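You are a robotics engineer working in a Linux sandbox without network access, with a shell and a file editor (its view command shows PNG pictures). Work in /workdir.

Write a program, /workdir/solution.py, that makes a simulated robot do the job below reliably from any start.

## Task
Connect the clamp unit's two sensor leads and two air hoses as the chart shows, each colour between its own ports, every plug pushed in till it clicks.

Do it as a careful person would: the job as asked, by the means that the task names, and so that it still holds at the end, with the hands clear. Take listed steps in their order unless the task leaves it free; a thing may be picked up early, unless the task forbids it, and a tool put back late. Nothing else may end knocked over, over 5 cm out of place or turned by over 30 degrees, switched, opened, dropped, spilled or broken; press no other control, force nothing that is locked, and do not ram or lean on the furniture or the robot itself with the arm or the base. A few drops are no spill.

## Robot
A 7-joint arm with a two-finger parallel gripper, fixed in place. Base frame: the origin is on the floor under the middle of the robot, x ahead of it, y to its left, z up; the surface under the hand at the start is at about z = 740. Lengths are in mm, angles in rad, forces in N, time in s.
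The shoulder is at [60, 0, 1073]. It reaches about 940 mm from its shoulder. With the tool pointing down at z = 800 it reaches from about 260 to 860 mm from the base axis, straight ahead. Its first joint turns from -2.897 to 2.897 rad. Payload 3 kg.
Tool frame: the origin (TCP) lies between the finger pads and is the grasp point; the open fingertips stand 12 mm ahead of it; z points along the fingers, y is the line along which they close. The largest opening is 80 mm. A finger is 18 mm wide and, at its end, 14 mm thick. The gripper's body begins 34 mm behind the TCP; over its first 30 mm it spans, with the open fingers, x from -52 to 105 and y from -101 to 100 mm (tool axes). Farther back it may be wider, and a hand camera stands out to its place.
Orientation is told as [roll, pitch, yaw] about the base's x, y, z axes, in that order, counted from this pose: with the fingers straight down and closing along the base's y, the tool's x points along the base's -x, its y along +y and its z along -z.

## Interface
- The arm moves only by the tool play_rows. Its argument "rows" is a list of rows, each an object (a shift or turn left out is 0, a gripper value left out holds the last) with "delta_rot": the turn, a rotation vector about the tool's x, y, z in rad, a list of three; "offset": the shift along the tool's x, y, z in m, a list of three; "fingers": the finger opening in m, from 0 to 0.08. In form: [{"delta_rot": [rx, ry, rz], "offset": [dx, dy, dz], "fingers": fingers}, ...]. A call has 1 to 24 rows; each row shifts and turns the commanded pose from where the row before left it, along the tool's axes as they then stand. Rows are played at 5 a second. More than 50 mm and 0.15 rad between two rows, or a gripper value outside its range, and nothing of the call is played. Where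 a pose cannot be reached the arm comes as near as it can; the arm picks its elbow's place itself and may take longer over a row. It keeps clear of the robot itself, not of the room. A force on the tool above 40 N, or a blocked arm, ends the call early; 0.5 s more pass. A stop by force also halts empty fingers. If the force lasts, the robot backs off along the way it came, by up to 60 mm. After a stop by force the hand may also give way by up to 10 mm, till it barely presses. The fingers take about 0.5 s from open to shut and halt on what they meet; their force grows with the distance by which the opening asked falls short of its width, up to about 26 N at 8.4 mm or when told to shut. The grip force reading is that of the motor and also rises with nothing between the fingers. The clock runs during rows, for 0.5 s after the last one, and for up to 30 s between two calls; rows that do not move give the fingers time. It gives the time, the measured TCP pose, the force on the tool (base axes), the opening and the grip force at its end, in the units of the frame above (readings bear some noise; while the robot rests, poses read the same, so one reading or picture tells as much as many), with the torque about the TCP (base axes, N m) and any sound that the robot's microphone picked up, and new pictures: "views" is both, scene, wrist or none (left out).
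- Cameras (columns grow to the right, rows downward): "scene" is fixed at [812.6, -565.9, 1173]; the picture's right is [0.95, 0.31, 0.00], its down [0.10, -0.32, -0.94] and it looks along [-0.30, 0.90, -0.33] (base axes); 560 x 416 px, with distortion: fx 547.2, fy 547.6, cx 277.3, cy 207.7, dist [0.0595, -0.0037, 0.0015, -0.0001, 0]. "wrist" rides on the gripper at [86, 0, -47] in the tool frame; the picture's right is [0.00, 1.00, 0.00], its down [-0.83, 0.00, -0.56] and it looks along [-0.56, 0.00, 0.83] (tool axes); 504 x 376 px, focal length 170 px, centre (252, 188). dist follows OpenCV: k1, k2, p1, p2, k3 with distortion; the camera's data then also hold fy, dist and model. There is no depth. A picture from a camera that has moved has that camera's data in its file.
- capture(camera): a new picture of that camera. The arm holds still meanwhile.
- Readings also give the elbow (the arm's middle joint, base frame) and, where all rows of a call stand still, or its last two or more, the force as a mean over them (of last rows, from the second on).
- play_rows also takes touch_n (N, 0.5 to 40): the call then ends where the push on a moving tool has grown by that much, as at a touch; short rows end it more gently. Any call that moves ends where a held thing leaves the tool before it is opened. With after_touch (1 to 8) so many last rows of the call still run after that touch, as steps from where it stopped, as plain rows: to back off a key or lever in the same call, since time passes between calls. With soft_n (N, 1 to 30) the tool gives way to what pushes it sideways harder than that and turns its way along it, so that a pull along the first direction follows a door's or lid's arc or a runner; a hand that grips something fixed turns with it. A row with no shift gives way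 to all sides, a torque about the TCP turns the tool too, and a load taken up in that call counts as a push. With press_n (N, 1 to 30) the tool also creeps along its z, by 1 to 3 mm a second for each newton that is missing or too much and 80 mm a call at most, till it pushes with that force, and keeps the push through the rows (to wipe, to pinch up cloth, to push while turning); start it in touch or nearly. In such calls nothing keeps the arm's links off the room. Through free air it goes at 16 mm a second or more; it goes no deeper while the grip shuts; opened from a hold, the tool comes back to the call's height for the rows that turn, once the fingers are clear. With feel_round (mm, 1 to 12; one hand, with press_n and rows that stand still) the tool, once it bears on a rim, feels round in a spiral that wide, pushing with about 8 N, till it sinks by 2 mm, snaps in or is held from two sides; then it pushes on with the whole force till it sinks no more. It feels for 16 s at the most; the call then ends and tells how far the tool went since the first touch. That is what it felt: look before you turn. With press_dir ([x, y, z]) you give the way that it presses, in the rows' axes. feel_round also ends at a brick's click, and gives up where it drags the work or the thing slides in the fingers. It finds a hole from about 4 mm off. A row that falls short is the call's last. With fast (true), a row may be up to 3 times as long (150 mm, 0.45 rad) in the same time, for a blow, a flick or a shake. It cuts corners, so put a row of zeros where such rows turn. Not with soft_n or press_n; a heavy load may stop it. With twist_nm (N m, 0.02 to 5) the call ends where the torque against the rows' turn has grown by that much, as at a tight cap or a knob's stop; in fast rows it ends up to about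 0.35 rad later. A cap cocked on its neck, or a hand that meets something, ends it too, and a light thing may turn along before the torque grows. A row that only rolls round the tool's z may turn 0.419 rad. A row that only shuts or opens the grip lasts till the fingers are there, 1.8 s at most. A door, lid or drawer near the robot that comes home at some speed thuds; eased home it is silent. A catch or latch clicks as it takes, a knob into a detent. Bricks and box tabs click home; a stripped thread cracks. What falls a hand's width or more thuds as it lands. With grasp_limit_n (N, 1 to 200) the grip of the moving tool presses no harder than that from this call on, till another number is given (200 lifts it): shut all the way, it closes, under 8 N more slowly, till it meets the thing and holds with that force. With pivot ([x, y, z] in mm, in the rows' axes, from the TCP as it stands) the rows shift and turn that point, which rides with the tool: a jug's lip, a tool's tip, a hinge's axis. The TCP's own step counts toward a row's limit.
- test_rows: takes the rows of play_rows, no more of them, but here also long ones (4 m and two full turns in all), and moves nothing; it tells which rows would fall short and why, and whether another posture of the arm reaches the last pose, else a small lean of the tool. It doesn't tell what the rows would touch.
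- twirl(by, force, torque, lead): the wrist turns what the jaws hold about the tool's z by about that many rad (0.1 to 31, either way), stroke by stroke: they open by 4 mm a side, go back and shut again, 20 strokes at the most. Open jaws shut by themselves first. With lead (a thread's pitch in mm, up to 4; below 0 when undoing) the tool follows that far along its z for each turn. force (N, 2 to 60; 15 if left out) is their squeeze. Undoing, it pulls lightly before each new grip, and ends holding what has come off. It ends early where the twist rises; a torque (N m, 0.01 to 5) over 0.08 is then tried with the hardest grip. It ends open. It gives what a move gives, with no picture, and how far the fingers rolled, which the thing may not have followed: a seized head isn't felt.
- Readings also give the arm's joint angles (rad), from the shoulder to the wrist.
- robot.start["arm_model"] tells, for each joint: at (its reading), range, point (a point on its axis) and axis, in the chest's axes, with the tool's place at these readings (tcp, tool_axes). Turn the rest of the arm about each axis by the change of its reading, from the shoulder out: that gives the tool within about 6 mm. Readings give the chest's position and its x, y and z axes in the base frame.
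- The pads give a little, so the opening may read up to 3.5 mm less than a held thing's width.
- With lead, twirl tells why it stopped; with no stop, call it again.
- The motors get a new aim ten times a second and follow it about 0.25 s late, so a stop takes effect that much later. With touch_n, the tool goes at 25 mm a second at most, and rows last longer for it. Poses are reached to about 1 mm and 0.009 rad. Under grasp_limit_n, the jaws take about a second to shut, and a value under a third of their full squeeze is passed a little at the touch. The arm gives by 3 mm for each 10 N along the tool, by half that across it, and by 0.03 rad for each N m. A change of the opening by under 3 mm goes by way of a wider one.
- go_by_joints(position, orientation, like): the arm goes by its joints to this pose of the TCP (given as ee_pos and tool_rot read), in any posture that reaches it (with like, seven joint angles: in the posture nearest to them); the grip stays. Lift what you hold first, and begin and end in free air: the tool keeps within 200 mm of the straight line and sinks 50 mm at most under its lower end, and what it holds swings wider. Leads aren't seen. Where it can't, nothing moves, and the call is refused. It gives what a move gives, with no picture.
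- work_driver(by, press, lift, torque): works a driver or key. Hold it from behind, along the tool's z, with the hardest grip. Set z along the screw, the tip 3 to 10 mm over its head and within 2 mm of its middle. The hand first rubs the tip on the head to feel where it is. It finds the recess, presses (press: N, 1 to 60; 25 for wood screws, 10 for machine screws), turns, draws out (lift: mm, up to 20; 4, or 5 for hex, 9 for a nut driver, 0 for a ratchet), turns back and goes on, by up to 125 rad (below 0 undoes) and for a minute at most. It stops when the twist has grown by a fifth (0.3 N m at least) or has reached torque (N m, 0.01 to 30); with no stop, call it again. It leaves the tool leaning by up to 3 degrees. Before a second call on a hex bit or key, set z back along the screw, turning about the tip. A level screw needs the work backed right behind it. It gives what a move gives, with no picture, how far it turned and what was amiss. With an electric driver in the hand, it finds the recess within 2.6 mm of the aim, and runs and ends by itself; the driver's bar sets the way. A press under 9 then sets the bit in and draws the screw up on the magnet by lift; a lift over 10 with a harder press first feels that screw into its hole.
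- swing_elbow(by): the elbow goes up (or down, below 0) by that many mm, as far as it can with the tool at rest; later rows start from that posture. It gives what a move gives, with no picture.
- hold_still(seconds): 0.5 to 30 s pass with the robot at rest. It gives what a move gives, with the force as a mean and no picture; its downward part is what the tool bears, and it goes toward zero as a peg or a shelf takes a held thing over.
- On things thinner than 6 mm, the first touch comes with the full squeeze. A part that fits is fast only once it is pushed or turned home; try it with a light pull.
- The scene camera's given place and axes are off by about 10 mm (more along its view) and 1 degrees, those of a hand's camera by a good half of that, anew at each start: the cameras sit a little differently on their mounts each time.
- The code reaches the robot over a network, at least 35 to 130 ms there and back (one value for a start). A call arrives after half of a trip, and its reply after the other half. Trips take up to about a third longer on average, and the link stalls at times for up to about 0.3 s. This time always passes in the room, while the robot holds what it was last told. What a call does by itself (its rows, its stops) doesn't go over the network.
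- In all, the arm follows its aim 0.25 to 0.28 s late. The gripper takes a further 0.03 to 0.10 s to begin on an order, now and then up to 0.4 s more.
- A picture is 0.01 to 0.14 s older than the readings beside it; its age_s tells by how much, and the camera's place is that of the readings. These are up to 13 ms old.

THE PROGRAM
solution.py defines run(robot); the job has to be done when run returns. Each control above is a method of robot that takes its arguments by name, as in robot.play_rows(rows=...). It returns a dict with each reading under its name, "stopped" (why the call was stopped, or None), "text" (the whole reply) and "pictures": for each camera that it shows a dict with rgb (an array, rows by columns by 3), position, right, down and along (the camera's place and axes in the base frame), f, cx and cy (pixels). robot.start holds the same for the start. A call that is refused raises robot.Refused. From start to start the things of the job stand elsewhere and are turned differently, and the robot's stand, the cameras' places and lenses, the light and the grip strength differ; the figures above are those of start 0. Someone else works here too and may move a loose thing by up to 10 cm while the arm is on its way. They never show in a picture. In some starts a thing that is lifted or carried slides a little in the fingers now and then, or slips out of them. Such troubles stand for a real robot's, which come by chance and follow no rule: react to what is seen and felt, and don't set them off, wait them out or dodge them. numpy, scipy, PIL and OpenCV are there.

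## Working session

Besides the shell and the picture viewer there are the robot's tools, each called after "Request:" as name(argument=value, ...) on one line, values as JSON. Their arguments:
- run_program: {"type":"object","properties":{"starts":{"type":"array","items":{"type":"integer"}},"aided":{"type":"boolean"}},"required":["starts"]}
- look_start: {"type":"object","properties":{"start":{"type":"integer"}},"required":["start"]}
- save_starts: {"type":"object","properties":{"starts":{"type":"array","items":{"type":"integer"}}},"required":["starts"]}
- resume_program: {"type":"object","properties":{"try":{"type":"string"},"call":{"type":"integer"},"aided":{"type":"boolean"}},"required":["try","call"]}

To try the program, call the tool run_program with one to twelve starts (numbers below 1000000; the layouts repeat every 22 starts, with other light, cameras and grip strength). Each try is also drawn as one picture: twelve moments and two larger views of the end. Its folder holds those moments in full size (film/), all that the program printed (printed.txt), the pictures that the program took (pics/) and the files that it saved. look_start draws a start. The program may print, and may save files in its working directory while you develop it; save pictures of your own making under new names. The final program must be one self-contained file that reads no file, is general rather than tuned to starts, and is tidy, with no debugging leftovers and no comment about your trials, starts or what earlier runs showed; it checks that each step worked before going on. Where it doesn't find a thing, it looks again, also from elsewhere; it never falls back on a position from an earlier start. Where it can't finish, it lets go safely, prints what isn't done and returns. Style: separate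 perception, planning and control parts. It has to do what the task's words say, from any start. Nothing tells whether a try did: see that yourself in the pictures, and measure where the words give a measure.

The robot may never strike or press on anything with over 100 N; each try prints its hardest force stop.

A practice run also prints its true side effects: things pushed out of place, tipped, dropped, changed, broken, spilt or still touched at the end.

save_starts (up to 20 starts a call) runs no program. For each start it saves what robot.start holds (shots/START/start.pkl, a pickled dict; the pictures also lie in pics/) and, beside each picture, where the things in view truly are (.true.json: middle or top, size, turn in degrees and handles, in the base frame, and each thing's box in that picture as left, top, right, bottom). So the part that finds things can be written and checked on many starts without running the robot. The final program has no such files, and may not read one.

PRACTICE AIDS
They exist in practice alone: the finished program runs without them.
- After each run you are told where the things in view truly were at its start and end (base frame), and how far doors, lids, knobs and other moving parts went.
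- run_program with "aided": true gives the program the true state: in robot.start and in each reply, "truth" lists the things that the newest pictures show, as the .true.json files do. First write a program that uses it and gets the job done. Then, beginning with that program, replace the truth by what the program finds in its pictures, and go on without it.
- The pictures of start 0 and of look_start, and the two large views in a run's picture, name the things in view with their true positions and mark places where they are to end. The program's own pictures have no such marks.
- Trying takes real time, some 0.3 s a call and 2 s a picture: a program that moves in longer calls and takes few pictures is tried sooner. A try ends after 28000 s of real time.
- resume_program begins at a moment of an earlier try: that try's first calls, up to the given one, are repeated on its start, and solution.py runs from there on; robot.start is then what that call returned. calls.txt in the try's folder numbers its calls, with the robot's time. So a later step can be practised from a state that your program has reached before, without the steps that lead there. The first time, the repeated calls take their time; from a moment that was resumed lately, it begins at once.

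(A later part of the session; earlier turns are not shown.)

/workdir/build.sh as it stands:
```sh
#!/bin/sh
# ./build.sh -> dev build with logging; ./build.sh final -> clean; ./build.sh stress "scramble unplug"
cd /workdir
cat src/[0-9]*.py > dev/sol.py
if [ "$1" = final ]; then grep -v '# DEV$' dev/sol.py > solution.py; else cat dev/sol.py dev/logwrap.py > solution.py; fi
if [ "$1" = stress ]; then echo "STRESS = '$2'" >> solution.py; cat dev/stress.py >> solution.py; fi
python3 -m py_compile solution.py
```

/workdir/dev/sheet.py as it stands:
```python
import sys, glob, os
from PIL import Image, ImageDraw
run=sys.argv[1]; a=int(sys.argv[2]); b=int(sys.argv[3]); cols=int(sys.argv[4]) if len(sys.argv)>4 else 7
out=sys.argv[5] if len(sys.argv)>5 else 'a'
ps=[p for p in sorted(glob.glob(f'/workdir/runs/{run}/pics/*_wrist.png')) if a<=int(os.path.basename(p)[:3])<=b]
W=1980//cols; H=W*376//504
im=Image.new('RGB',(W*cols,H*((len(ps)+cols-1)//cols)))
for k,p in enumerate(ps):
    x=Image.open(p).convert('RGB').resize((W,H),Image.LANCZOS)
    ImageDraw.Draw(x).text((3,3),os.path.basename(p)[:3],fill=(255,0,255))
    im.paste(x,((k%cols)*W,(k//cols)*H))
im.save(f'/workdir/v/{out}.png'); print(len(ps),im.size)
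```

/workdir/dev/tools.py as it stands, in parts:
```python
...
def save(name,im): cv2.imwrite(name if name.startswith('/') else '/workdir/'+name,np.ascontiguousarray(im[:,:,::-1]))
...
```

```bash
cd /workdir; for r in 024 030; do echo "$r first-push clicks: $(cat runs/${r}_*/notes.txt | grep -c 'push clicked=True') misses: $(cat runs/${r}_*/notes.txt | grep -c 'push clicked=False') feel ok: $(cat runs/${r}_*/notes.txt | grep -c 'feel clicked=True') feel failed: $(cat runs/${r}_*/notes.txt | grep -c 'feel clicked=False')"; done; grep -B4 -A1 trouble runs/030_start105/notes.txt runs/030_start109/notes.txt runs/030_start112/notes.txt | cut -c10-190; grep -h -B1 -A1 'push clicked=False' runs/030_*/notes.txt | cut -c1-120; grep -h ' seat ' runs/030_*/notes.txt | awk '{print $(NF-1)}' | sort | uniq -c
```

```text
024 first-push clicks: 94 misses: 4 feel ok: 2 feel failed: 0
030 first-push clicks: 91 misses: 6 feel ok: 5 feel failed: 0
start105/notes.txt-34 chosen colour=yellow kind=Grasp rise= cost=0.00
start105/notes.txt-36 close off=[-0.6,0.8,0.0] turn=-0.03 cost=0.00 pitch=0.00
start105/notes.txt-41 grip width=13.70
start105/notes.txt-43 hold quality=0.90 moved=[-2.3,0.4,-8.0] tip=-2.55 width=13.30
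start105/notes.txt:43 trouble text=the plug sits badly in the fingers
start105/notes.txt-50 ends colour=green at=(-147,113,-23d) (-110,85,-47d) covered=0 step=Grasp cost=51.76 landing=[-170.0,-135.0] port=hub 1

start109/notes.txt-61 chosen colour=yellow kind=Grasp rise= cost=13.50
start109/notes.txt-63 close off=[0.4,0.2,0.0] turn=-0.00 cost=6.75 pitch=0.00
start109/notes.txt-65 close off=[0.7,0.5,0.0] turn=-0.00 cost=6.75 pitch=0.00
start109/notes.txt-70 grip width=13.50
start109/notes.txt:71 trouble text=the arm stopped in row 3: the held thing left the tool
start109/notes.txt-76 ends colour=yellow at=(-89,108,-33d) (-136,139,-30d) covered=0 step=Drag cost=53.26 landing=None port=

start112/notes.txt-49 ends colour=green at=(-91,-64,-29d) (-119,-63,-18d) covered=0 step=Drag cost=61.07 landing=None port=
start112/notes.txt-49 chosen colour=green kind=Drag rise=90.00 cost=61.07
start112/notes.txt-51 cable shift=-4.50 turn=0.08
start112/notes.txt-57 pinch short=3.59 width=0.10 pitch=0.00 at=(-162,-183,-28d) to=(-115,-213,-32d)
start112/notes.txt:57 trouble text=the cable was missed
start112/notes.txt-62 ends colour=green at=(-82,-67,-30d) (-107,-64,-35d) covered=0 step=Drag cost=24.85 landing=None port=
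119 hold quality=0.93 moved=[-0.1,0.2,0.1] tip=0.41 width=13.40
121 push clicked=False miss=[-1.1,-13.0,-3.3]
122 feel clicked=True miss=[-0.1,-0.2,0.3]
--
182 hold quality=0.92 moved=[-1.3,0.3,0.9] tip=1.08 width=14.00
184 push clicked=False miss=[0.3,-13.4,-2.4]
185 feel clicked=True miss=[0.1,-0.4,0.8]
--
114 hold quality=0.87 moved=[0.2,0.5,0.4] tip=0.07 width=13.20
116 push clicked=False miss=[0.3,-10.2,0.1]
117 feel clicked=True miss=[0.2,0.1,0.8]
--
163 hold quality=0.94 moved=[4.5,0.2,-3.0] tip=21.61 width=12.70
165 push clicked=False miss=[0.8,-12.5,-2.0]
166 feel clicked=True miss=[-0.4,0.6,1.9]
--
25 hold quality=0.92 moved=[-1.0,0.6,0.3] tip=-0.39 width=13.50
27 push clicked=False miss=[-2.0,-9.9,-1.3]
28 feel clicked=True miss=[0.0,-0.6,2.5]
--
167 grip width=13.00
168 push clicked=False miss=[-0.0,0.1,0.2]
169 pull stopped=True moved=0.00
     29 out=-0.50
     28 out=-1.00
     17 out=-1.50
     15 out=0.00
     13 out=0.50
      2 out=1.00
```

```bash
cd /workdir && ./build.sh final && cp solution.py bak/solution_031.py && wc -l solution.py && echo "long lines: $(awk 'length>120' solution.py | wc -l)"; grep -n -i "note(\|keep(\|DEV\b\|STRESS\|truth\|open(\|pickle\|start [0-9]\|trial\|run 0" solution.py; python3 - <<'E'
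import ast,re,collections
src=open('/workdir/solution.py').read(); t=ast.parse(src)
names=set()
for n in ast.walk(t):
    if isinstance(n,(ast.FunctionDef,ast.ClassDef)): names.add(n.name)
for n in t.body:
    if isinstance(n,ast.Assign):
        names|={x.id for tg in n.targets for x in ast.walk(tg) if isinstance(x,ast.Name)}
    if isinstance(n,(ast.Import,ast.ImportFrom)): names|={a.asname or a.name for a in n.names}
print('unused:',[n for n in names if len(re.findall(r'\b%s\b'%re.escape(n),src))<2])
E
diff bak/solution_028.py solution.py
```

```text
1910 solution.py
long lines: 0
unused: []
53a54,55
> ROLLED_SECTION = np.sign(PLUG_SECTION) * np.where(np.abs(PLUG_SECTION) > 5, 7.8, 2.1)   # rolled by 45 degrees
> ROLLED_WIDTH = 14.2                     # the fingers are wider than this on a rolled plug
768,773c770,777
< # The faces of a held plug that the hand's camera sees, from far to near: nut, sleeve, bevel, end, boot.
< PLUG_FACES = ([prism(start, end, PLUG_SECTION[k:k + 2])
<                for start, end in ((NUT_START - 0.8, NUT_FRONT - 0.7), (SLEEVE_END + 1, NUT_START - 0.8))
<                for k in range(3)]
<               + [prism(SLEEVE_END + 1, SLEEVE_END + 1, PLUG_SECTION),
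<                  prism(SLEEVE_END, SLEEVE_END, PLUG_SECTION * 6 / 7), BOOT])
---
> def plug_faces(width):
>     """The faces of a plug held at this width, from far to near: three of the nut, then six that are coloured."""
>     section = ROLLED_SECTION if width > ROLLED_WIDTH else PLUG_SECTION
>     sides = [prism(start, end, section[k:k + 2])
>              for start, end in ((NUT_START - 0.8, NUT_FRONT - 0.7), (SLEEVE_END + 1, NUT_START - 0.8))
>              for k in range(3)]
>     bevel, end = prism(SLEEVE_END + 1, SLEEVE_END + 1, section), prism(SLEEVE_END, SLEEVE_END, section * 6 / 7)
>     return sides + [bevel, end, BOOT]
776c780
< def fit_shading(view, guess, tips):
---
> def fit_shading(sight, colour, guess, tips, outline_weight):
779c783
<     The fit starts from each of the given tips in turn.
---
>     Its coloured faces should also fill the colour that is seen. The fit starts from each of the tips in turn.
786c790
<         for face in PLUG_FACES:
---
>         for face in faces:
788a793
>         outline = layers[:, -6:].sum(1) - coloured
791c796
<         return np.r_[8 * (layers @ shades - seen).ravel(), x]
---
>         return np.r_[8 * (layers @ shades - seen).ravel(), outline_weight * outline, x]
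792a798
>     view, faces = sight.view, plug_faces(sight.view.opening)
794a801
>     coloured = ramp(values_at(sight.strength[colour], pixels), 0.5, 1.5)
814,815c821,822
<     for tips in ((-0.14, 0, 0.14), (0,)):
<         plug = fit_shading(sight.view, plug, tips)
---
>     for tips, outline_weight in (((-0.14, 0, 0.14), 8), ((0,), 2)):
>         plug = fit_shading(sight, colour, plug, tips, outline_weight)
```

Request:
run_program(starts=[114,115,116,117,118,119,120,121,122,123,127,128], aided=false)

```text
start 114: the program ran to its end; ended at 554 s after 202 calls; force stops 0; side effects: none; picture: runs/031_start114/film.png
truly, at the start (base frame, mm): yellow sensor lead middle [133.0, 507.0, 743.0]; yellow sensor plug middle [210.0, 587.0, 747.0], turned -57.0 degrees; yellow sensor plug middle [237.0, 545.0, 747.0], turned -57.0 degrees; green sensor lead middle [308.0, 310.0, 743.0]; green sensor plug middle [328.0, 419.0, 747.0], turned -23.0 degrees; green sensor plug middle [374.0, 399.0, 747.0], turned -23.0 degrees; blue air hose middle [643.0, 55.0, 743.0]; blue air plug middle [701.0, 152.0, 747.0], turned -44.0 degrees; blue air plug middle [737.0, 117.0, 747.0], turned -44.0 degrees; red air hose middle [787.0, 53.0, 743.0]; red air plug middle [855.0, 143.0, 747.0], turned -50.0 degrees; red air plug middle [887.0, 104.0, 747.0], turned -50.0 degrees
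truly, at the end (base frame, mm): yellow sensor lead middle [360.0, 304.0, 771.0]; yellow sensor plug middle [384.0, 423.0, 792.0], turned -46.0 degrees; yellow sensor plug middle [481.0, 326.0, 792.0], turned -45.0 degrees; green sensor lead middle [352.0, 309.0, 768.0]; green sensor plug middle [408.0, 399.0, 792.0], turned -45.0 degrees; green sensor plug middle [439.0, 368.0, 792.0], turned -45.0 degrees; blue air hose middle [510.0, 156.0, 768.0]; blue air plug middle [533.0, 276.0, 792.0], turned -45.0 degrees; blue air plug middle [628.0, 181.0, 792.0], turned -44.0 degrees; red air hose middle [498.0, 162.0, 768.0]; red air plug middle [558.0, 252.0, 792.0], turned -45.0 degrees; red air plug middle [587.0, 222.0, 792.0], turned -45.0 degrees; wiring chart middle [618.0, 548.0, 873.0], turned -31.0 degrees
All eight plugs have clicked into their ports.

start 115: the program ran to its end; ended at 640 s after 206 calls; force stops 0; side effects: none; picture: runs/031_start115/film.png
truly, at the start (base frame, mm): yellow sensor lead middle [301.0, 688.0, 743.0]; yellow sensor plug middle [330.0, 779.0, 747.0], turned -11.0 degrees; yellow sensor plug middle [379.0, 770.0, 747.0], turned -11.0 degrees; green sensor lead middle [257.0, 578.0, 743.0]; green sensor plug middle [328.0, 662.0, 747.0], turned -53.0 degrees; green sensor plug middle [358.0, 622.0, 747.0], turned -53.0 degrees; blue air hose middle [581.0, 202.0, 743.0]; blue air plug middle [669.0, 271.0, 747.0], turned -65.0 degrees; blue air plug middle [690.0, 225.0, 747.0], turned -65.0 degrees; red air hose middle [748.0, 149.0, 743.0]; red air plug middle [803.0, 248.0, 747.0], turned -42.0 degrees; red air plug middle [840.0, 214.0, 747.0], turned -42.0 degrees; wiring chart middle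 [793.0, 567.0, 873.0], turned -31.0 degrees
truly, at the end (base frame, mm): yellow sensor lead middle [352.0, 460.0, 767.0]; yellow sensor plug middle [384.0, 565.0, 792.0], turned -45.0 degrees; yellow sensor plug middle [481.0, 467.0, 792.0], turned -45.0 degrees; green sensor lead middle [351.0, 458.0, 770.0]; green sensor plug middle [439.0, 510.0, 792.0], turned -128.0 degrees; green sensor plug middle [408.0, 541.0, 792.0], turned -44.0 degrees; blue air hose middle [511.0, 297.0, 768.0]; blue air plug middle [533.0, 418.0, 792.0], turned -46.0 degrees; blue air plug middle [628.0, 323.0, 792.0], turned -45.0 degrees; red air hose middle [499.0, 302.0, 767.0]; red air plug middle [557.0, 393.0, 792.0], turned -45.0 degrees; red air plug middle [587.0, 364.0, 792.0], turned -45.0 degrees; wiring chart middle [793.0, 567.0, 873.0], turned -31.0 degrees
All eight plugs have clicked into their ports.

start 116: the program ran to its end; ended at 567 s after 180 calls; force stops 0; side effects: none; picture: runs/031_start116/film.png
truly, at the start (base frame, mm): yellow sensor lead middle [256.0, 386.0, 743.0]; yellow sensor plug middle [301.0, 487.0, 747.0], turned -37.0 degrees; yellow sensor plug middle [341.0, 456.0, 747.0], turned -38.0 degrees; green sensor lead middle [327.0, 498.0, 743.0]; blue air hose middle [573.0, 31.0, 743.0]; blue air plug middle [631.0, 127.0, 747.0], turned -44.0 degrees; blue air plug middle [667.0, 93.0, 747.0], turned -44.0 degrees; red air hose middle [782.0, 79.0, 743.0]; red air plug middle [884.0, 127.0, 747.0], turned -78.0 degrees; red air plug middle [894.0, 78.0, 747.0], turned -78.0 degrees
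truly, at the end (base frame, mm): yellow sensor lead middle [443.0, 303.0, 772.0]; yellow sensor plug middle [552.0, 326.0, 791.0], turned -130.0 degrees; yellow sensor plug middle [454.0, 424.0, 792.0], turned -45.0 degrees; green sensor lead middle [410.0, 318.0, 779.0]; green sensor plug middle [478.0, 399.0, 792.0], turned -45.0 degrees; green sensor plug middle [509.0, 368.0, 792.0], turned -45.0 degrees; blue air hose middle [579.0, 156.0, 768.0]; blue air plug middle [604.0, 276.0, 792.0], turned -45.0 degrees; blue air plug middle [699.0, 182.0, 792.0], turned -45.0 degrees; red air hose middle [568.0, 163.0, 769.0]; red air plug middle [628.0, 252.0, 792.0], turned -45.0 degrees; red air plug middle [658.0, 222.0, 792.0], turned -45.0 degrees; wiring chart middle [842.0, 456.0, 873.0], turned -32.0 degrees
All eight plugs have clicked into their ports.

start 117: the program ran to its end; ended at 455 s after 159 calls; force stops 0; side effects: none; picture: runs/031_start117/film.png
truly, at the start (base frame, mm): yellow sensor lead middle [25.0, 582.0, 743.0]; yellow sensor plug middle [111.0, 652.0, 747.0], turned -64.0 degrees; yellow sensor plug middle [133.0, 608.0, 747.0], turned -64.0 degrees; green sensor lead middle [213.0, 477.0, 743.0]; green sensor plug middle [252.0, 580.0, 747.0], turned -34.0 degrees; green sensor plug middle [293.0, 552.0, 747.0], turned -34.0 degrees; blue air hose middle [502.0, 151.0, 743.0]; blue air plug middle [543.0, 255.0, 747.0], turned -34.0 degrees; blue air plug middle [585.0, 227.0, 747.0], turned -34.0 degrees; red air hose middle [642.0, 112.0, 743.0]; red air plug middle [731.0, 181.0, 747.0], turned -65.0 degrees; red air plug middle [751.0, 136.0, 747.0], turned -65.0 degrees; wiring chart middle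 [704.0, 531.0, 873.0], turned -43.0 degrees
truly, at the end (base frame, mm): yellow sensor lead middle [325.0, 409.0, 770.0]; yellow sensor plug middle [348.0, 529.0, 792.0], turned -45.0 degrees; yellow sensor plug middle [446.0, 432.0, 792.0], turned -45.0 degrees; green sensor lead middle [316.0, 415.0, 768.0]; green sensor plug middle [373.0, 505.0, 792.0], turned -45.0 degrees; green sensor plug middle [404.0, 474.0, 792.0], turned -45.0 degrees; blue air hose middle [473.0, 262.0, 767.0]; blue air plug middle [498.0, 382.0, 792.0], turned -45.0 degrees; blue air plug middle [593.0, 287.0, 792.0], turned -45.0 degrees; red air hose middle [462.0, 269.0, 769.0]; red air plug middle [522.0, 358.0, 792.0], turned -45.0 degrees; red air plug middle [552.0, 328.0, 792.0], turned -45.0 degrees; wiring chart middle [704.0, 531.0, 873.0], turned -43.0 degrees
All eight plugs have clicked into their ports.

start 118: the program ran to its end; ended at 628 s after 200 calls; force stops 0; side effects: none; picture: runs/031_start118/film.png
truly, at the start (base frame, mm): yellow sensor lead middle [415.0, 549.0, 743.0]; yellow sensor plug middle [426.0, 659.0, 747.0], turned -19.0 degrees; yellow sensor plug middle [473.0, 643.0, 747.0], turned -19.0 degrees; green sensor lead middle [306.0, 459.0, 743.0]; green sensor plug middle [406.0, 506.0, 747.0], turned -78.0 degrees; green sensor plug middle [416.0, 457.0, 747.0], turned -78.0 degrees; blue air hose middle [613.0, 69.0, 743.0]; blue air plug middle [697.0, 143.0, 747.0], turned -61.0 degrees; blue air plug middle [721.0, 99.0, 747.0], turned -61.0 degrees; red air hose middle [795.0, 177.0, 743.0]; red air plug middle [880.0, 252.0, 747.0], turned -63.0 degrees; red air plug middle [903.0, 207.0, 747.0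], turned -63.0 degrees
truly, at the end (base frame, mm): yellow sensor lead middle [464.0, 345.0, 771.0]; yellow sensor plug middle [490.0, 459.0, 792.0], turned -44.0 degrees; yellow sensor plug middle [587.0, 361.0, 792.0], turned -45.0 degrees; green sensor lead middle [459.0, 345.0, 766.0]; green sensor plug middle [514.0, 434.0, 792.0], turned -44.0 degrees; green sensor plug middle [545.0, 404.0, 792.0], turned -45.0 degrees; blue air hose middle [614.0, 192.0, 768.0]; blue air plug middle [639.0, 311.0, 792.0], turned -45.0 degrees; blue air plug middle [734.0, 217.0, 792.0], turned -45.0 degrees; red air hose middle [605.0, 196.0, 769.0]; red air plug middle [664.0, 287.0, 792.0], turned -44.0 degrees; red air plug middle [693.0, 258.0, 792.0], turned -45.0 degrees; wiring chart middle [790.0, 599.0, 873.0], turned -36.0 degrees
Setback: the cable is caught
All eight plugs have clicked into their ports.

start 119: the program ran to its end; ended at 607 s after 203 calls; force stops 0; side effects: none; picture: runs/031_start119/film.png
truly, at the start (base frame, mm): yellow sensor lead middle [246.0, 606.0, 743.0]; yellow sensor plug middle [295.0, 705.0, 747.0], turned -40.0 degrees; yellow sensor plug middle [334.0, 673.0, 747.0], turned -40.0 degrees; green sensor lead middle [428.0, 608.0, 743.0]; green sensor plug middle [420.0, 718.0, 747.0], turned -9.0 degrees; green sensor plug middle [469.0, 711.0, 747.0], turned -9.0 degrees; blue air hose middle [745.0, 307.0, 743.0]; blue air plug middle [847.0, 359.0, 747.0], turned -82.0 degrees; blue air plug middle [854.0, 309.0, 747.0], turned -82.0 degrees; red air hose middle [779.0, 69.0, 743.0]; red air plug middle [825.0, 171.0, 747.0], turned -37.0 degrees; red air plug middle [865.0, 141.0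, 747.0], turned -37.0 degrees
truly, at the end (base frame, mm): yellow sensor lead middle [464.0, 481.0, 774.0]; yellow sensor plug middle [490.0, 600.0, 792.0], turned -45.0 degrees; yellow sensor plug middle [587.0, 503.0, 792.0], turned -45.0 degrees; green sensor lead middle [464.0, 488.0, 770.0]; green sensor plug middle [545.0, 545.0, 792.0], turned -179.0 degrees; green sensor plug middle [514.0, 576.0, 792.0], turned -44.0 degrees; blue air hose middle [624.0, 327.0, 768.0]; blue air plug middle [639.0, 453.0, 792.0], turned -45.0 degrees; blue air plug middle [734.0, 358.0, 792.0], turned -45.0 degrees; red air hose middle [604.0, 339.0, 769.0]; red air plug middle [664.0, 429.0, 792.0], turned -45.0 degrees; red air plug middle [693.0, 399.0, 792.0], turned -45.0 degrees; wiring chart middle [774.0, 742.0, 873.0], turned -60.0 degrees
All eight plugs have clicked into their ports.

start 120: the program ran to its end; ended at 515 s after 166 calls; force stops 0; side effects: none; picture: runs/031_start120/film.png
truly, at the start (base frame, mm): yellow sensor lead middle [180.0, 625.0, 744.0]; yellow sensor plug middle [234.0, 713.0, 747.0], turned -52.0 degrees; yellow sensor plug middle [274.0, 691.0, 747.0], turned -45.0 degrees; green sensor lead middle [230.0, 655.0, 743.0]; green sensor plug middle [314.0, 732.0, 747.0], turned -61.0 degrees; green sensor plug middle [333.0, 685.0, 747.0], turned -56.0 degrees; blue air hose middle [624.0, 80.0, 743.0]; blue air plug middle [632.0, 192.0, 747.0], turned -17.0 degrees; blue air plug middle [680.0, 177.0, 747.0], turned -17.0 degrees; red air hose middle [754.0, 208.0, 743.0]; red air plug middle [828.0, 293.0, 747.0], turned -56.0 degrees; red air plug middle [856.0, 252.0, 747.0], turned -56.0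 degrees
truly, at the end (base frame, mm): yellow sensor lead middle [361.0, 447.0, 766.0]; yellow sensor plug middle [383.0, 565.0, 792.0], turned -46.0 degrees; yellow sensor plug middle [481.0, 467.0, 792.0], turned -45.0 degrees; green sensor lead middle [349.0, 452.0, 768.0]; green sensor plug middle [408.0, 541.0, 792.0], turned -44.0 degrees; green sensor plug middle [439.0, 510.0, 792.0], turned -45.0 degrees; blue air hose middle [508.0, 299.0, 768.0]; blue air plug middle [533.0, 418.0, 792.0], turned -46.0 degrees; blue air plug middle [628.0, 323.0, 792.0], turned -45.0 degrees; red air hose middle [501.0, 301.0, 769.0]; red air plug middle [558.0, 393.0, 792.0], turned -45.0 degrees; red air plug middle [587.0, 364.0, 792.0], turned -45.0 degrees; wiring chart middle [607.0, 734.0, 873.0], turned -61.0 degrees
All eight plugs have clicked into their ports.

start 121: the program ran to its end; ended at 463 s after 160 calls; force stops 0; side effects: none; picture: runs/031_start121/film.png
truly, at the start (base frame, mm): yellow sensor lead middle [136.0, 441.0, 743.0]; yellow sensor plug middle [193.0, 536.0, 747.0], turned -44.0 degrees; yellow sensor plug middle [229.0, 501.0, 747.0], turned -44.0 degrees; green sensor lead middle [270.0, 282.0, 743.0]; green sensor plug middle [333.0, 373.0, 747.0], turned -48.0 degrees; green sensor plug middle [367.0, 336.0, 747.0], turned -48.0 degrees; blue air hose middle [595.0, 42.0, 743.0]; blue air plug middle [694.0, 96.0, 747.0], turned -74.0 degrees; blue air plug middle [707.0, 48.0, 747.0], turned -74.0 degrees; red air hose middle [751.0, -53.0, 743.0]; red air plug middle [816.0, 39.0, 747.0], turned -49.0 degrees; red air plug middle [849.0, 1.0, 747.0], turned -49.0 degrees
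truly, at the end (base frame, mm): yellow sensor lead middle [361.0, 303.0, 771.0]; yellow sensor plug middle [384.0, 423.0, 792.0], turned -45.0 degrees; yellow sensor plug middle [481.0, 326.0, 792.0], turned -45.0 degrees; green sensor lead middle [351.0, 310.0, 768.0]; green sensor plug middle [408.0, 399.0, 792.0], turned -44.0 degrees; green sensor plug middle [439.0, 368.0, 792.0], turned -45.0 degrees; blue air hose middle [508.0, 157.0, 768.0]; blue air plug middle [533.0, 276.0, 792.0], turned -46.0 degrees; blue air plug middle [628.0, 181.0, 792.0], turned -45.0 degrees; red air hose middle [497.0, 162.0, 769.0]; red air plug middle [558.0, 252.0, 792.0], turned -45.0 degrees; red air plug middle [587.0, 222.0, 792.0], turned -45.0 degrees; wiring chart middle [768.0, 462.0, 873.0], turned -50.0 degrees
All eight plugs have clicked into their ports.

start 122: the program ran to its end; ended at 498 s after 174 calls; force stops 0; side effects: none; picture: runs/031_start122/film.png
truly, at the start (base frame, mm): yellow sensor lead middle [314.0, 643.0, 743.0]; yellow sensor plug middle [311.0, 754.0, 747.0], turned -12.0 degrees; yellow sensor plug middle [360.0, 744.0, 747.0], turned -12.0 degrees; green sensor lead middle [219.0, 402.0, 743.0]; green sensor plug middle [277.0, 496.0, 747.0], turned -45.0 degrees; green sensor plug middle [313.0, 460.0, 747.0], turned -45.0 degrees; blue air hose middle [561.0, 108.0, 743.0]; blue air plug middle [636.0, 192.0, 747.0], turned -55.0 degrees; blue air plug middle [665.0, 151.0, 747.0], turned -55.0 degrees; red air hose middle [684.0, -30.0, 743.0]; red air plug middle [719.0, 77.0, 747.0], turned -31.0 degrees; red air plug middle [761.0, 51.0, 747.0], turned -31.0 degrees
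truly, at the end (base frame, mm): yellow sensor lead middle [361.0, 374.0, 771.0]; yellow sensor plug middle [384.0, 494.0, 792.0], turned -45.0 degrees; yellow sensor plug middle [481.0, 397.0, 792.0], turned -45.0 degrees; green sensor lead middle [351.0, 380.0, 768.0]; green sensor plug middle [408.0, 470.0, 792.0], turned -44.0 degrees; green sensor plug middle [439.0, 439.0, 792.0], turned -45.0 degrees; blue air hose middle [510.0, 227.0, 768.0]; blue air plug middle [533.0, 347.0, 792.0], turned -46.0 degrees; blue air plug middle [628.0, 252.0, 792.0], turned -46.0 degrees; red air hose middle [498.0, 233.0, 769.0]; red air plug middle [558.0, 323.0, 792.0], turned -45.0 degrees; red air plug middle [587.0, 293.0, 792.0], turned -45.0 degrees; wiring chart middle [640.0, 622.0, 873.0], turned -36.0 degrees
All eight plugs have clicked into their ports.

start 123: the program ran to its end; ended at 593 s after 190 calls; force stops 0; side effects: none; picture: runs/031_start123/film.png
truly, at the start (base frame, mm): yellow sensor lead middle [315.0, 667.0, 743.0]; yellow sensor plug middle [406.0, 730.0, 747.0], turned -69.0 degrees; yellow sensor plug middle [424.0, 683.0, 747.0], turned -69.0 degrees; green sensor lead middle [321.0, 537.0, 743.0]; green sensor plug middle [394.0, 620.0, 747.0], turned -54.0 degrees; green sensor plug middle [423.0, 580.0, 747.0], turned -54.0 degrees; blue air hose middle [763.0, 199.0, 743.0]; blue air plug middle [856.0, 266.0, 747.0], turned -72.0 degrees; blue air plug middle [871.0, 219.0, 747.0], turned -72.0 degrees; red air hose middle [756.0, 10.0, 743.0]; red air plug middle [802.0, 112.0, 747.0], turned -37.0 degrees; red air plug middle [841.0, 82.0, 747.0], turned -37.0 degrees; wiring chart middle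 [709.0, 521.0, 873.0], turned -40.0 degrees
truly, at the end (base frame, mm): yellow sensor lead middle [393.0, 344.0, 772.0]; yellow sensor plug middle [419.0, 459.0, 792.0], turned -45.0 degrees; yellow sensor plug middle [517.0, 361.0, 792.0], turned -45.0 degrees; green sensor lead middle [385.0, 346.0, 768.0]; green sensor plug middle [443.0, 434.0, 792.0], turned -44.0 degrees; green sensor plug middle [474.0, 404.0, 792.0], turned -45.0 degrees; blue air hose middle [547.0, 188.0, 771.0]; blue air plug middle [569.0, 311.0, 792.0], turned -45.0 degrees; blue air plug middle [664.0, 217.0, 792.0], turned -45.0 degrees; red air hose middle [532.0, 200.0, 766.0]; red air plug middle [593.0, 287.0, 792.0], turned -44.0 degrees; red air plug middle [622.0, 258.0, 792.0], turned -46.0 degrees; wiring chart middle [709.0, 521.0, 873.0], turned -40.0 degrees
All eight plugs have clicked into their ports.

start 127: the program ran to its end; ended at 555 s after 155 calls; force stops 0; side effects: none; picture: runs/031_start127/film.png
truly, at the start (base frame, mm): yellow sensor lead middle [265.0, 559.0, 745.0]; yellow sensor plug middle [272.0, 669.0, 747.0], turned -17.0 degrees; yellow sensor plug middle [320.0, 655.0, 747.0], turned -17.0 degrees; green sensor lead middle [268.0, 567.0, 744.0]; green sensor plug middle [370.0, 606.0, 747.0], turned -83.0 degrees; green sensor plug middle [379.0, 557.0, 747.0], turned -83.0 degrees; blue air hose middle [551.0, 26.0, 743.0]; blue air plug middle [632.0, 104.0, 747.0], turned -59.0 degrees; blue air plug middle [658.0, 61.0, 747.0], turned -59.0 degrees; red air hose middle [846.0, -11.0, 743.0]; red air plug middle [836.0, 101.0, 747.0], turned -8.0 degrees; red air plug middle [886.0, 94.0, 747.0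], turned -8.0 degrees; wiring chart middle [718.0, 419.0, 873.0], turned -51.0 degrees
truly, at the end (base frame, mm): yellow sensor lead middle [362.0, 305.0, 765.0]; yellow sensor plug middle [384.0, 423.0, 792.0], turned -45.0 degrees; yellow sensor plug middle [481.0, 326.0, 792.0], turned -45.0 degrees; green sensor lead middle [350.0, 310.0, 771.0]; green sensor plug middle [408.0, 399.0, 792.0], turned -114.0 degrees; green sensor plug middle [439.0, 368.0, 792.0], turned -45.0 degrees; blue air hose middle [508.0, 156.0, 768.0]; blue air plug middle [533.0, 276.0, 792.0], turned -45.0 degrees; blue air plug middle [628.0, 181.0, 792.0], turned -45.0 degrees; red air hose middle [498.0, 162.0, 769.0]; red air plug middle [558.0, 252.0, 792.0], turned -45.0 degrees; red air plug middle [587.0, 222.0, 792.0], turned -45.0 degrees; wiring chart middle [718.0, 419.0, 873.0], turned -51.0 degrees
All eight plugs have clicked into their ports.

start 128: the program ran to its end; ended at 576 s after 190 calls; force stops 0; side effects: none; picture: runs/031_start128/film.png
truly, at the start (base frame, mm): yellow sensor lead middle [234.0, 683.0, 743.0]; yellow sensor plug middle [324.0, 746.0, 747.0], turned -68.0 degrees; yellow sensor plug middle [343.0, 700.0, 747.0], turned -68.0 degrees; green sensor lead middle [261.0, 490.0, 743.0]; green sensor plug middle [317.0, 585.0, 747.0], turned -43.0 degrees; green sensor plug middle [353.0, 551.0, 747.0], turned -43.0 degrees; blue air hose middle [801.0, 190.0, 743.0]; blue air plug middle [829.0, 299.0, 747.0], turned -27.0 degrees; blue air plug middle [874.0, 276.0, 747.0], turned -27.0 degrees; red air hose middle [750.0, 111.0, 744.0]; red air plug middle [847.0, 167.0, 747.0], turned -73.0 degrees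; red air plug middle [861.0, 119.0, 747.0], turned -73.0 degrees
truly, at the end (base frame, mm): yellow sensor lead middle [395.0, 410.0, 771.0]; yellow sensor plug middle [419.0, 529.0, 792.0], turned -45.0 degrees; yellow sensor plug middle [516.0, 432.0, 792.0], turned -46.0 degrees; green sensor lead middle [385.0, 416.0, 768.0]; green sensor plug middle [443.0, 506.0, 792.0], turned -46.0 degrees; green sensor plug middle [474.0, 474.0, 792.0], turned -45.0 degrees; blue air hose middle [544.0, 263.0, 767.0]; blue air plug middle [569.0, 382.0, 792.0], turned -45.0 degrees; blue air plug middle [663.0, 287.0, 792.0], turned -45.0 degrees; red air hose middle [538.0, 267.0, 774.0]; red air plug middle [623.0, 328.0, 792.0], turned 135.0 degrees; red air plug middle [593.0, 358.0, 792.0], turned -44.0 degrees; wiring chart middle [735.0, 583.0, 873.0], turned -44.0 degrees
All eight plugs have clicked into their ports.
```

```bash
cd /workdir
python3 - <<'E'
import glob, os
from PIL import Image, ImageDraw
starts=[114,115,116,117,118,119,120,121,122,123,127,128]
W,H=480,330
im=Image.new('RGB',(W*4,H*3))
for k,s in enumerate(starts):
    a=Image.open(f'runs/031_start{s}/film.png').convert('RGB').crop((692,600,1228,1000)).resize((W,H),Image.LANCZOS)
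    ImageDraw.Draw(a).text((5,5),str(s),fill=(255,0,0)); im.paste(a,((k%4)*W,(k//4)*H))
im.save('v/end0.png')
W,H=330,200
im=Image.new('RGB',(W*6,H*4))
for k,s in enumerate(starts):
    for j,p in enumerate(sorted(glob.glob(f'runs/031_start{s}/pics/*_wrist.png'))[-2:]):
        a=Image.open(p).convert('RGB').crop((135,120,365,260)).resize((W,H),Image.LANCZOS)
        ImageDraw.Draw(a).text((5,5),str(s),fill=(255,0,255)); im.paste(a,(((k%3)*2+j)*W,(k//3)*H))
im.save('v/end1.png')
E
python3 dev/sheet.py 031_start118 15 260 8 a; cmp solution.py runs/031_start128/solution.py && echo identical
```

```text
44 (1976, 1104)
identical
```

View /workdir/v/end0.png

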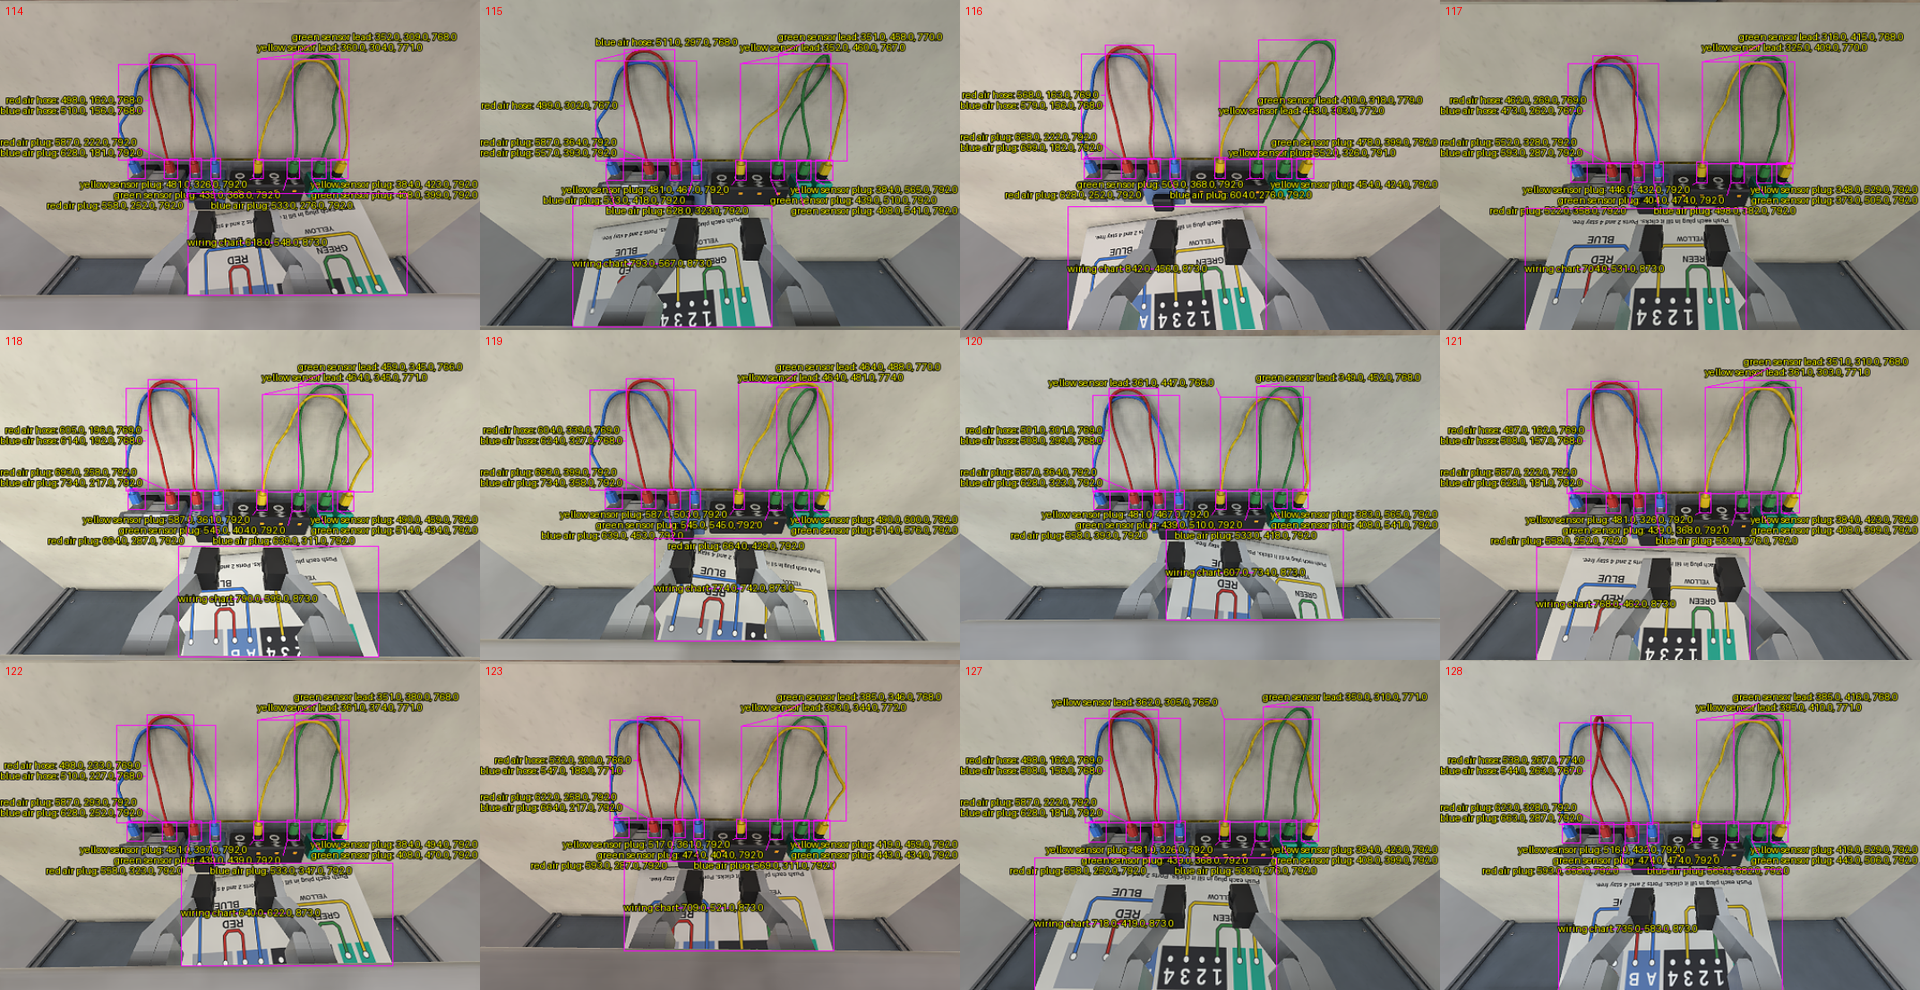

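View /workdir/v/end1.png

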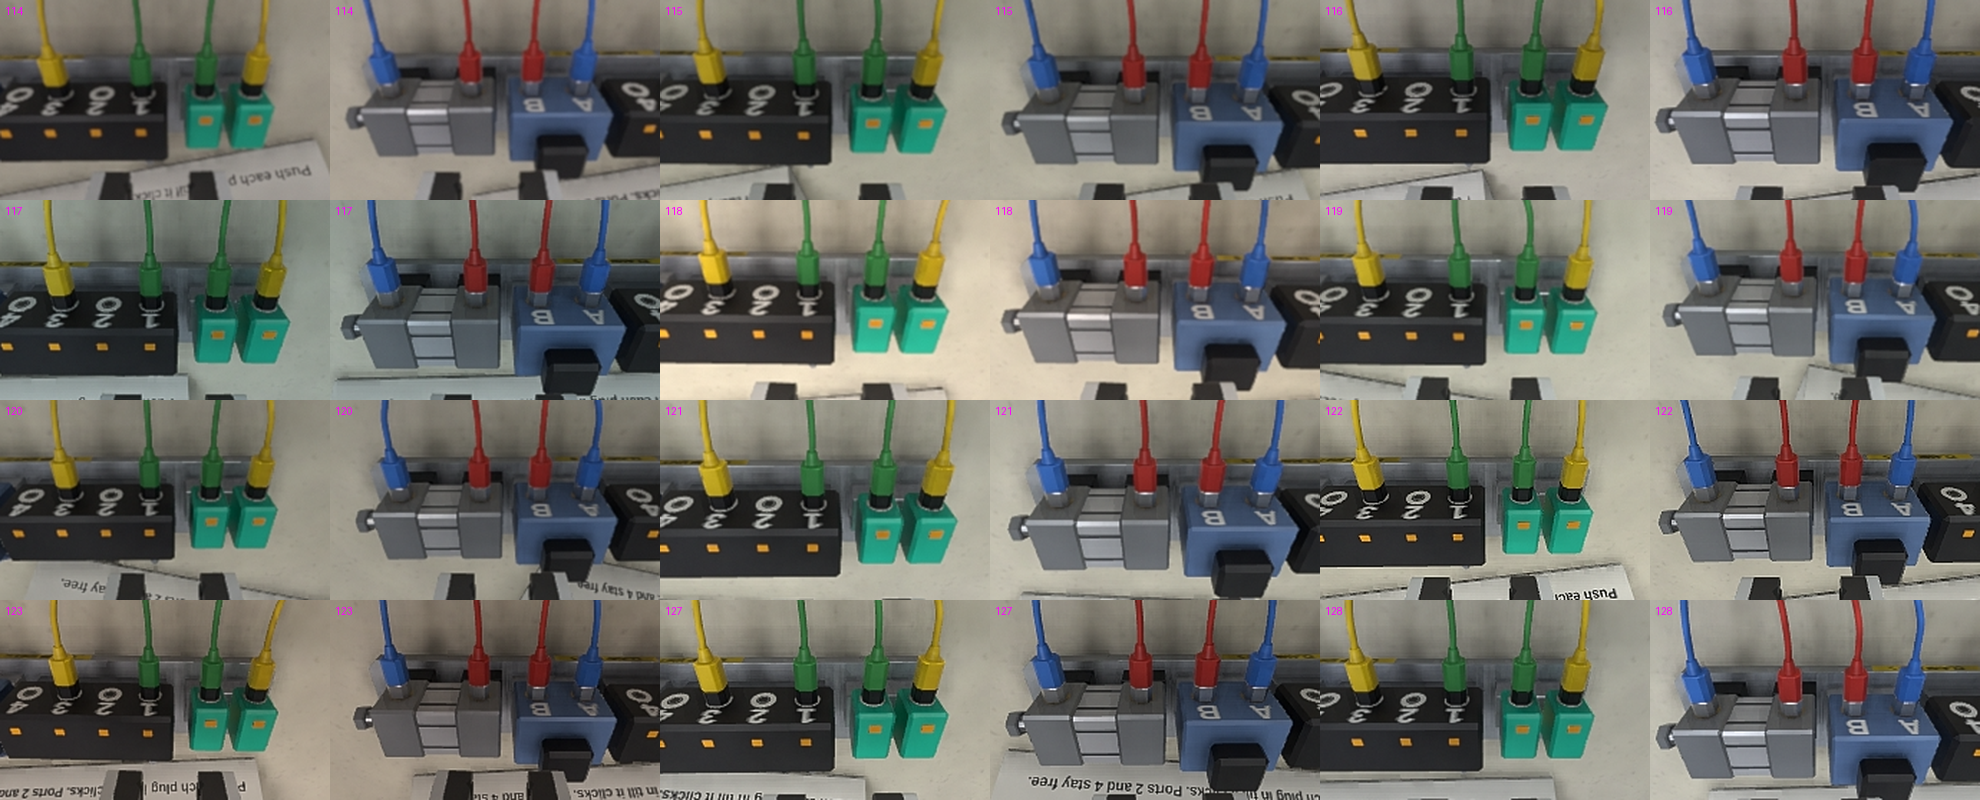

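View /workdir/v/a.png

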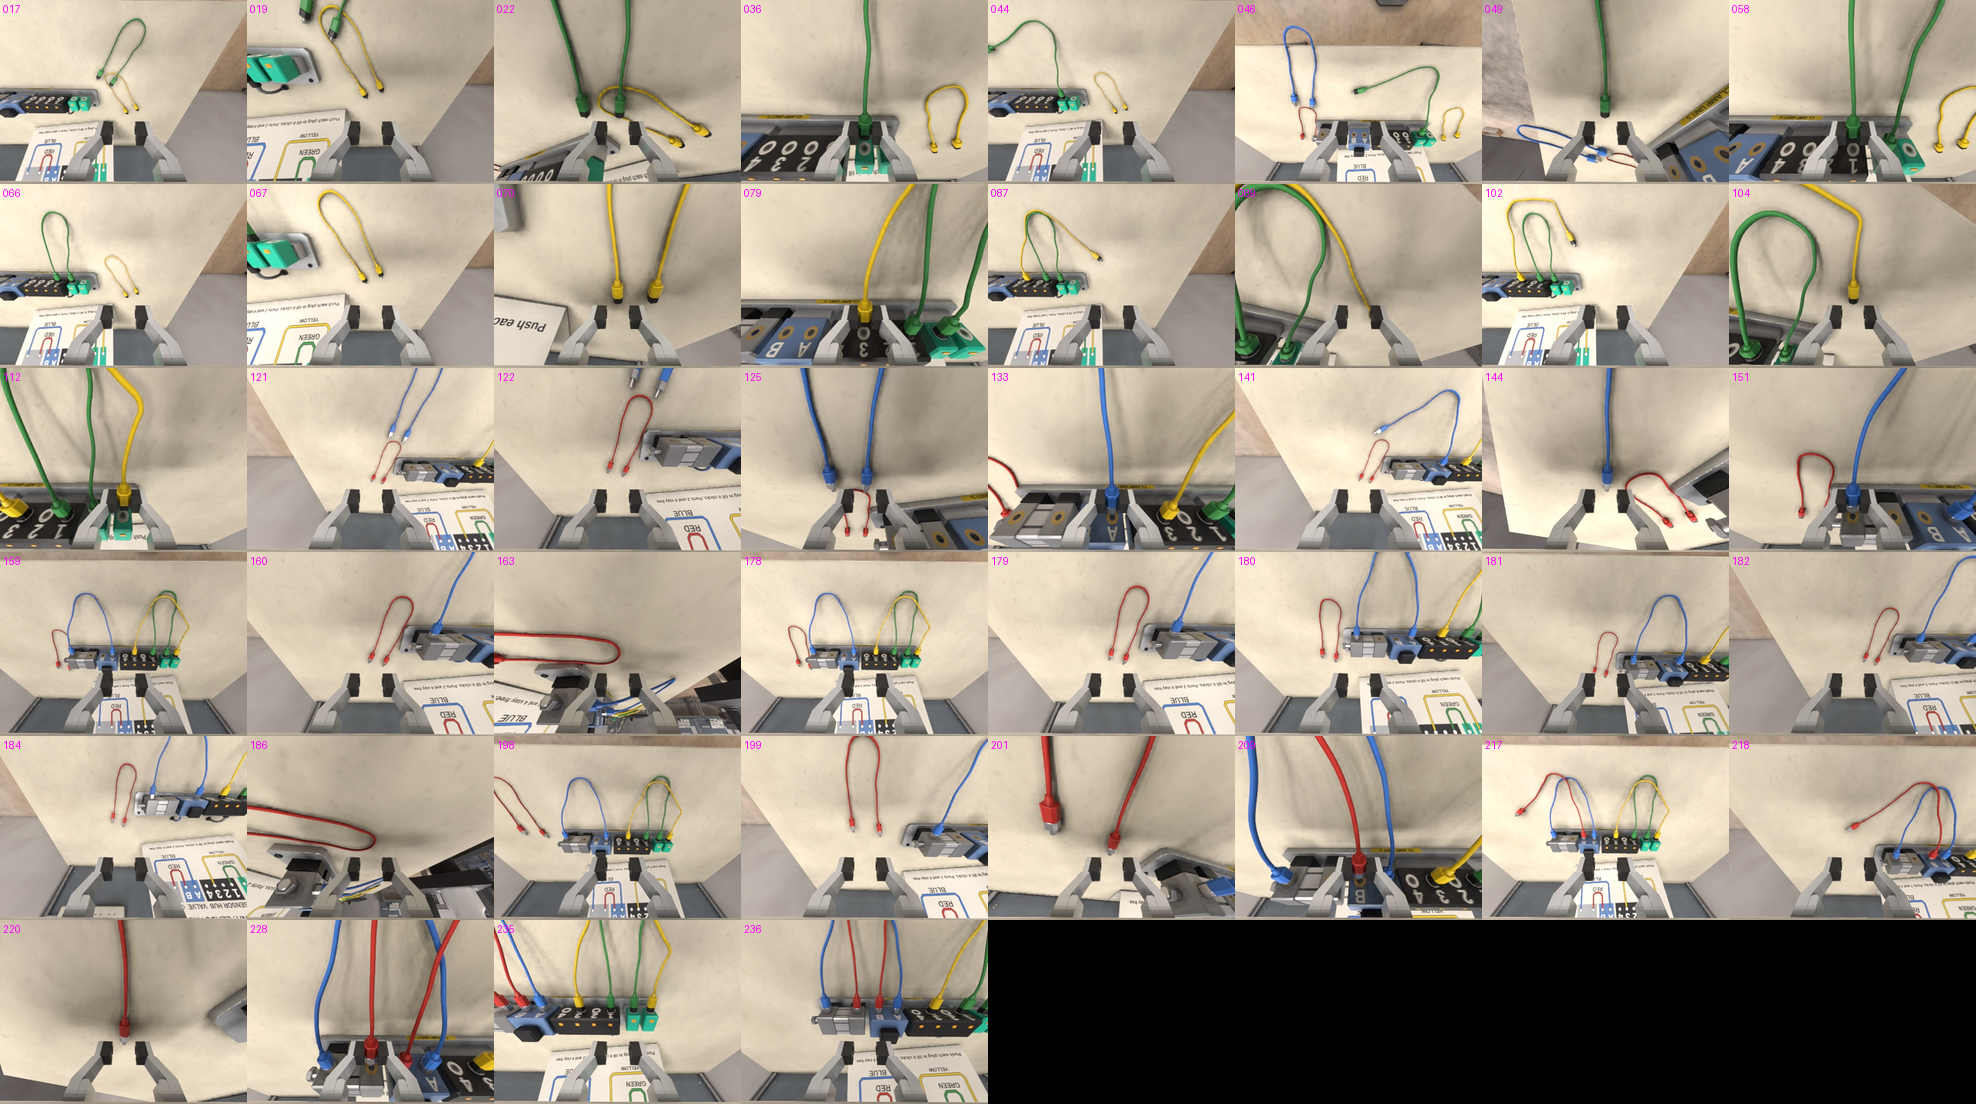

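```bash
cd /workdir && cmp solution.py bak/solution_031.py && echo "identical to the version that ran" && python3 -c "import ast;ast.parse(open('solution.py').read());print('parses')" && wc -l solution.py && echo '--- file access / leftovers:' && (grep -nE "open\(|imwrite|imread|pickle|np\.load|np\.save|truth|DEV|TODO" solution.py || echo none) && echo '--- imports:' && grep -nE "^(import|from) " solution.py
```

```text
identical to the version that ran
parses
1910 solution.py
--- file access / leftovers:
none
--- imports:
6:from contextlib import suppress
7:from dataclasses import dataclass, field, replace
9:import cv2
10:import numpy as np
11:from scipy import ndimage
12:from scipy.optimize import least_squares
13:from scipy.sparse.csgraph import dijkstra, minimum_spanning_tree
14:from scipy.spatial.transform import Rotation
```

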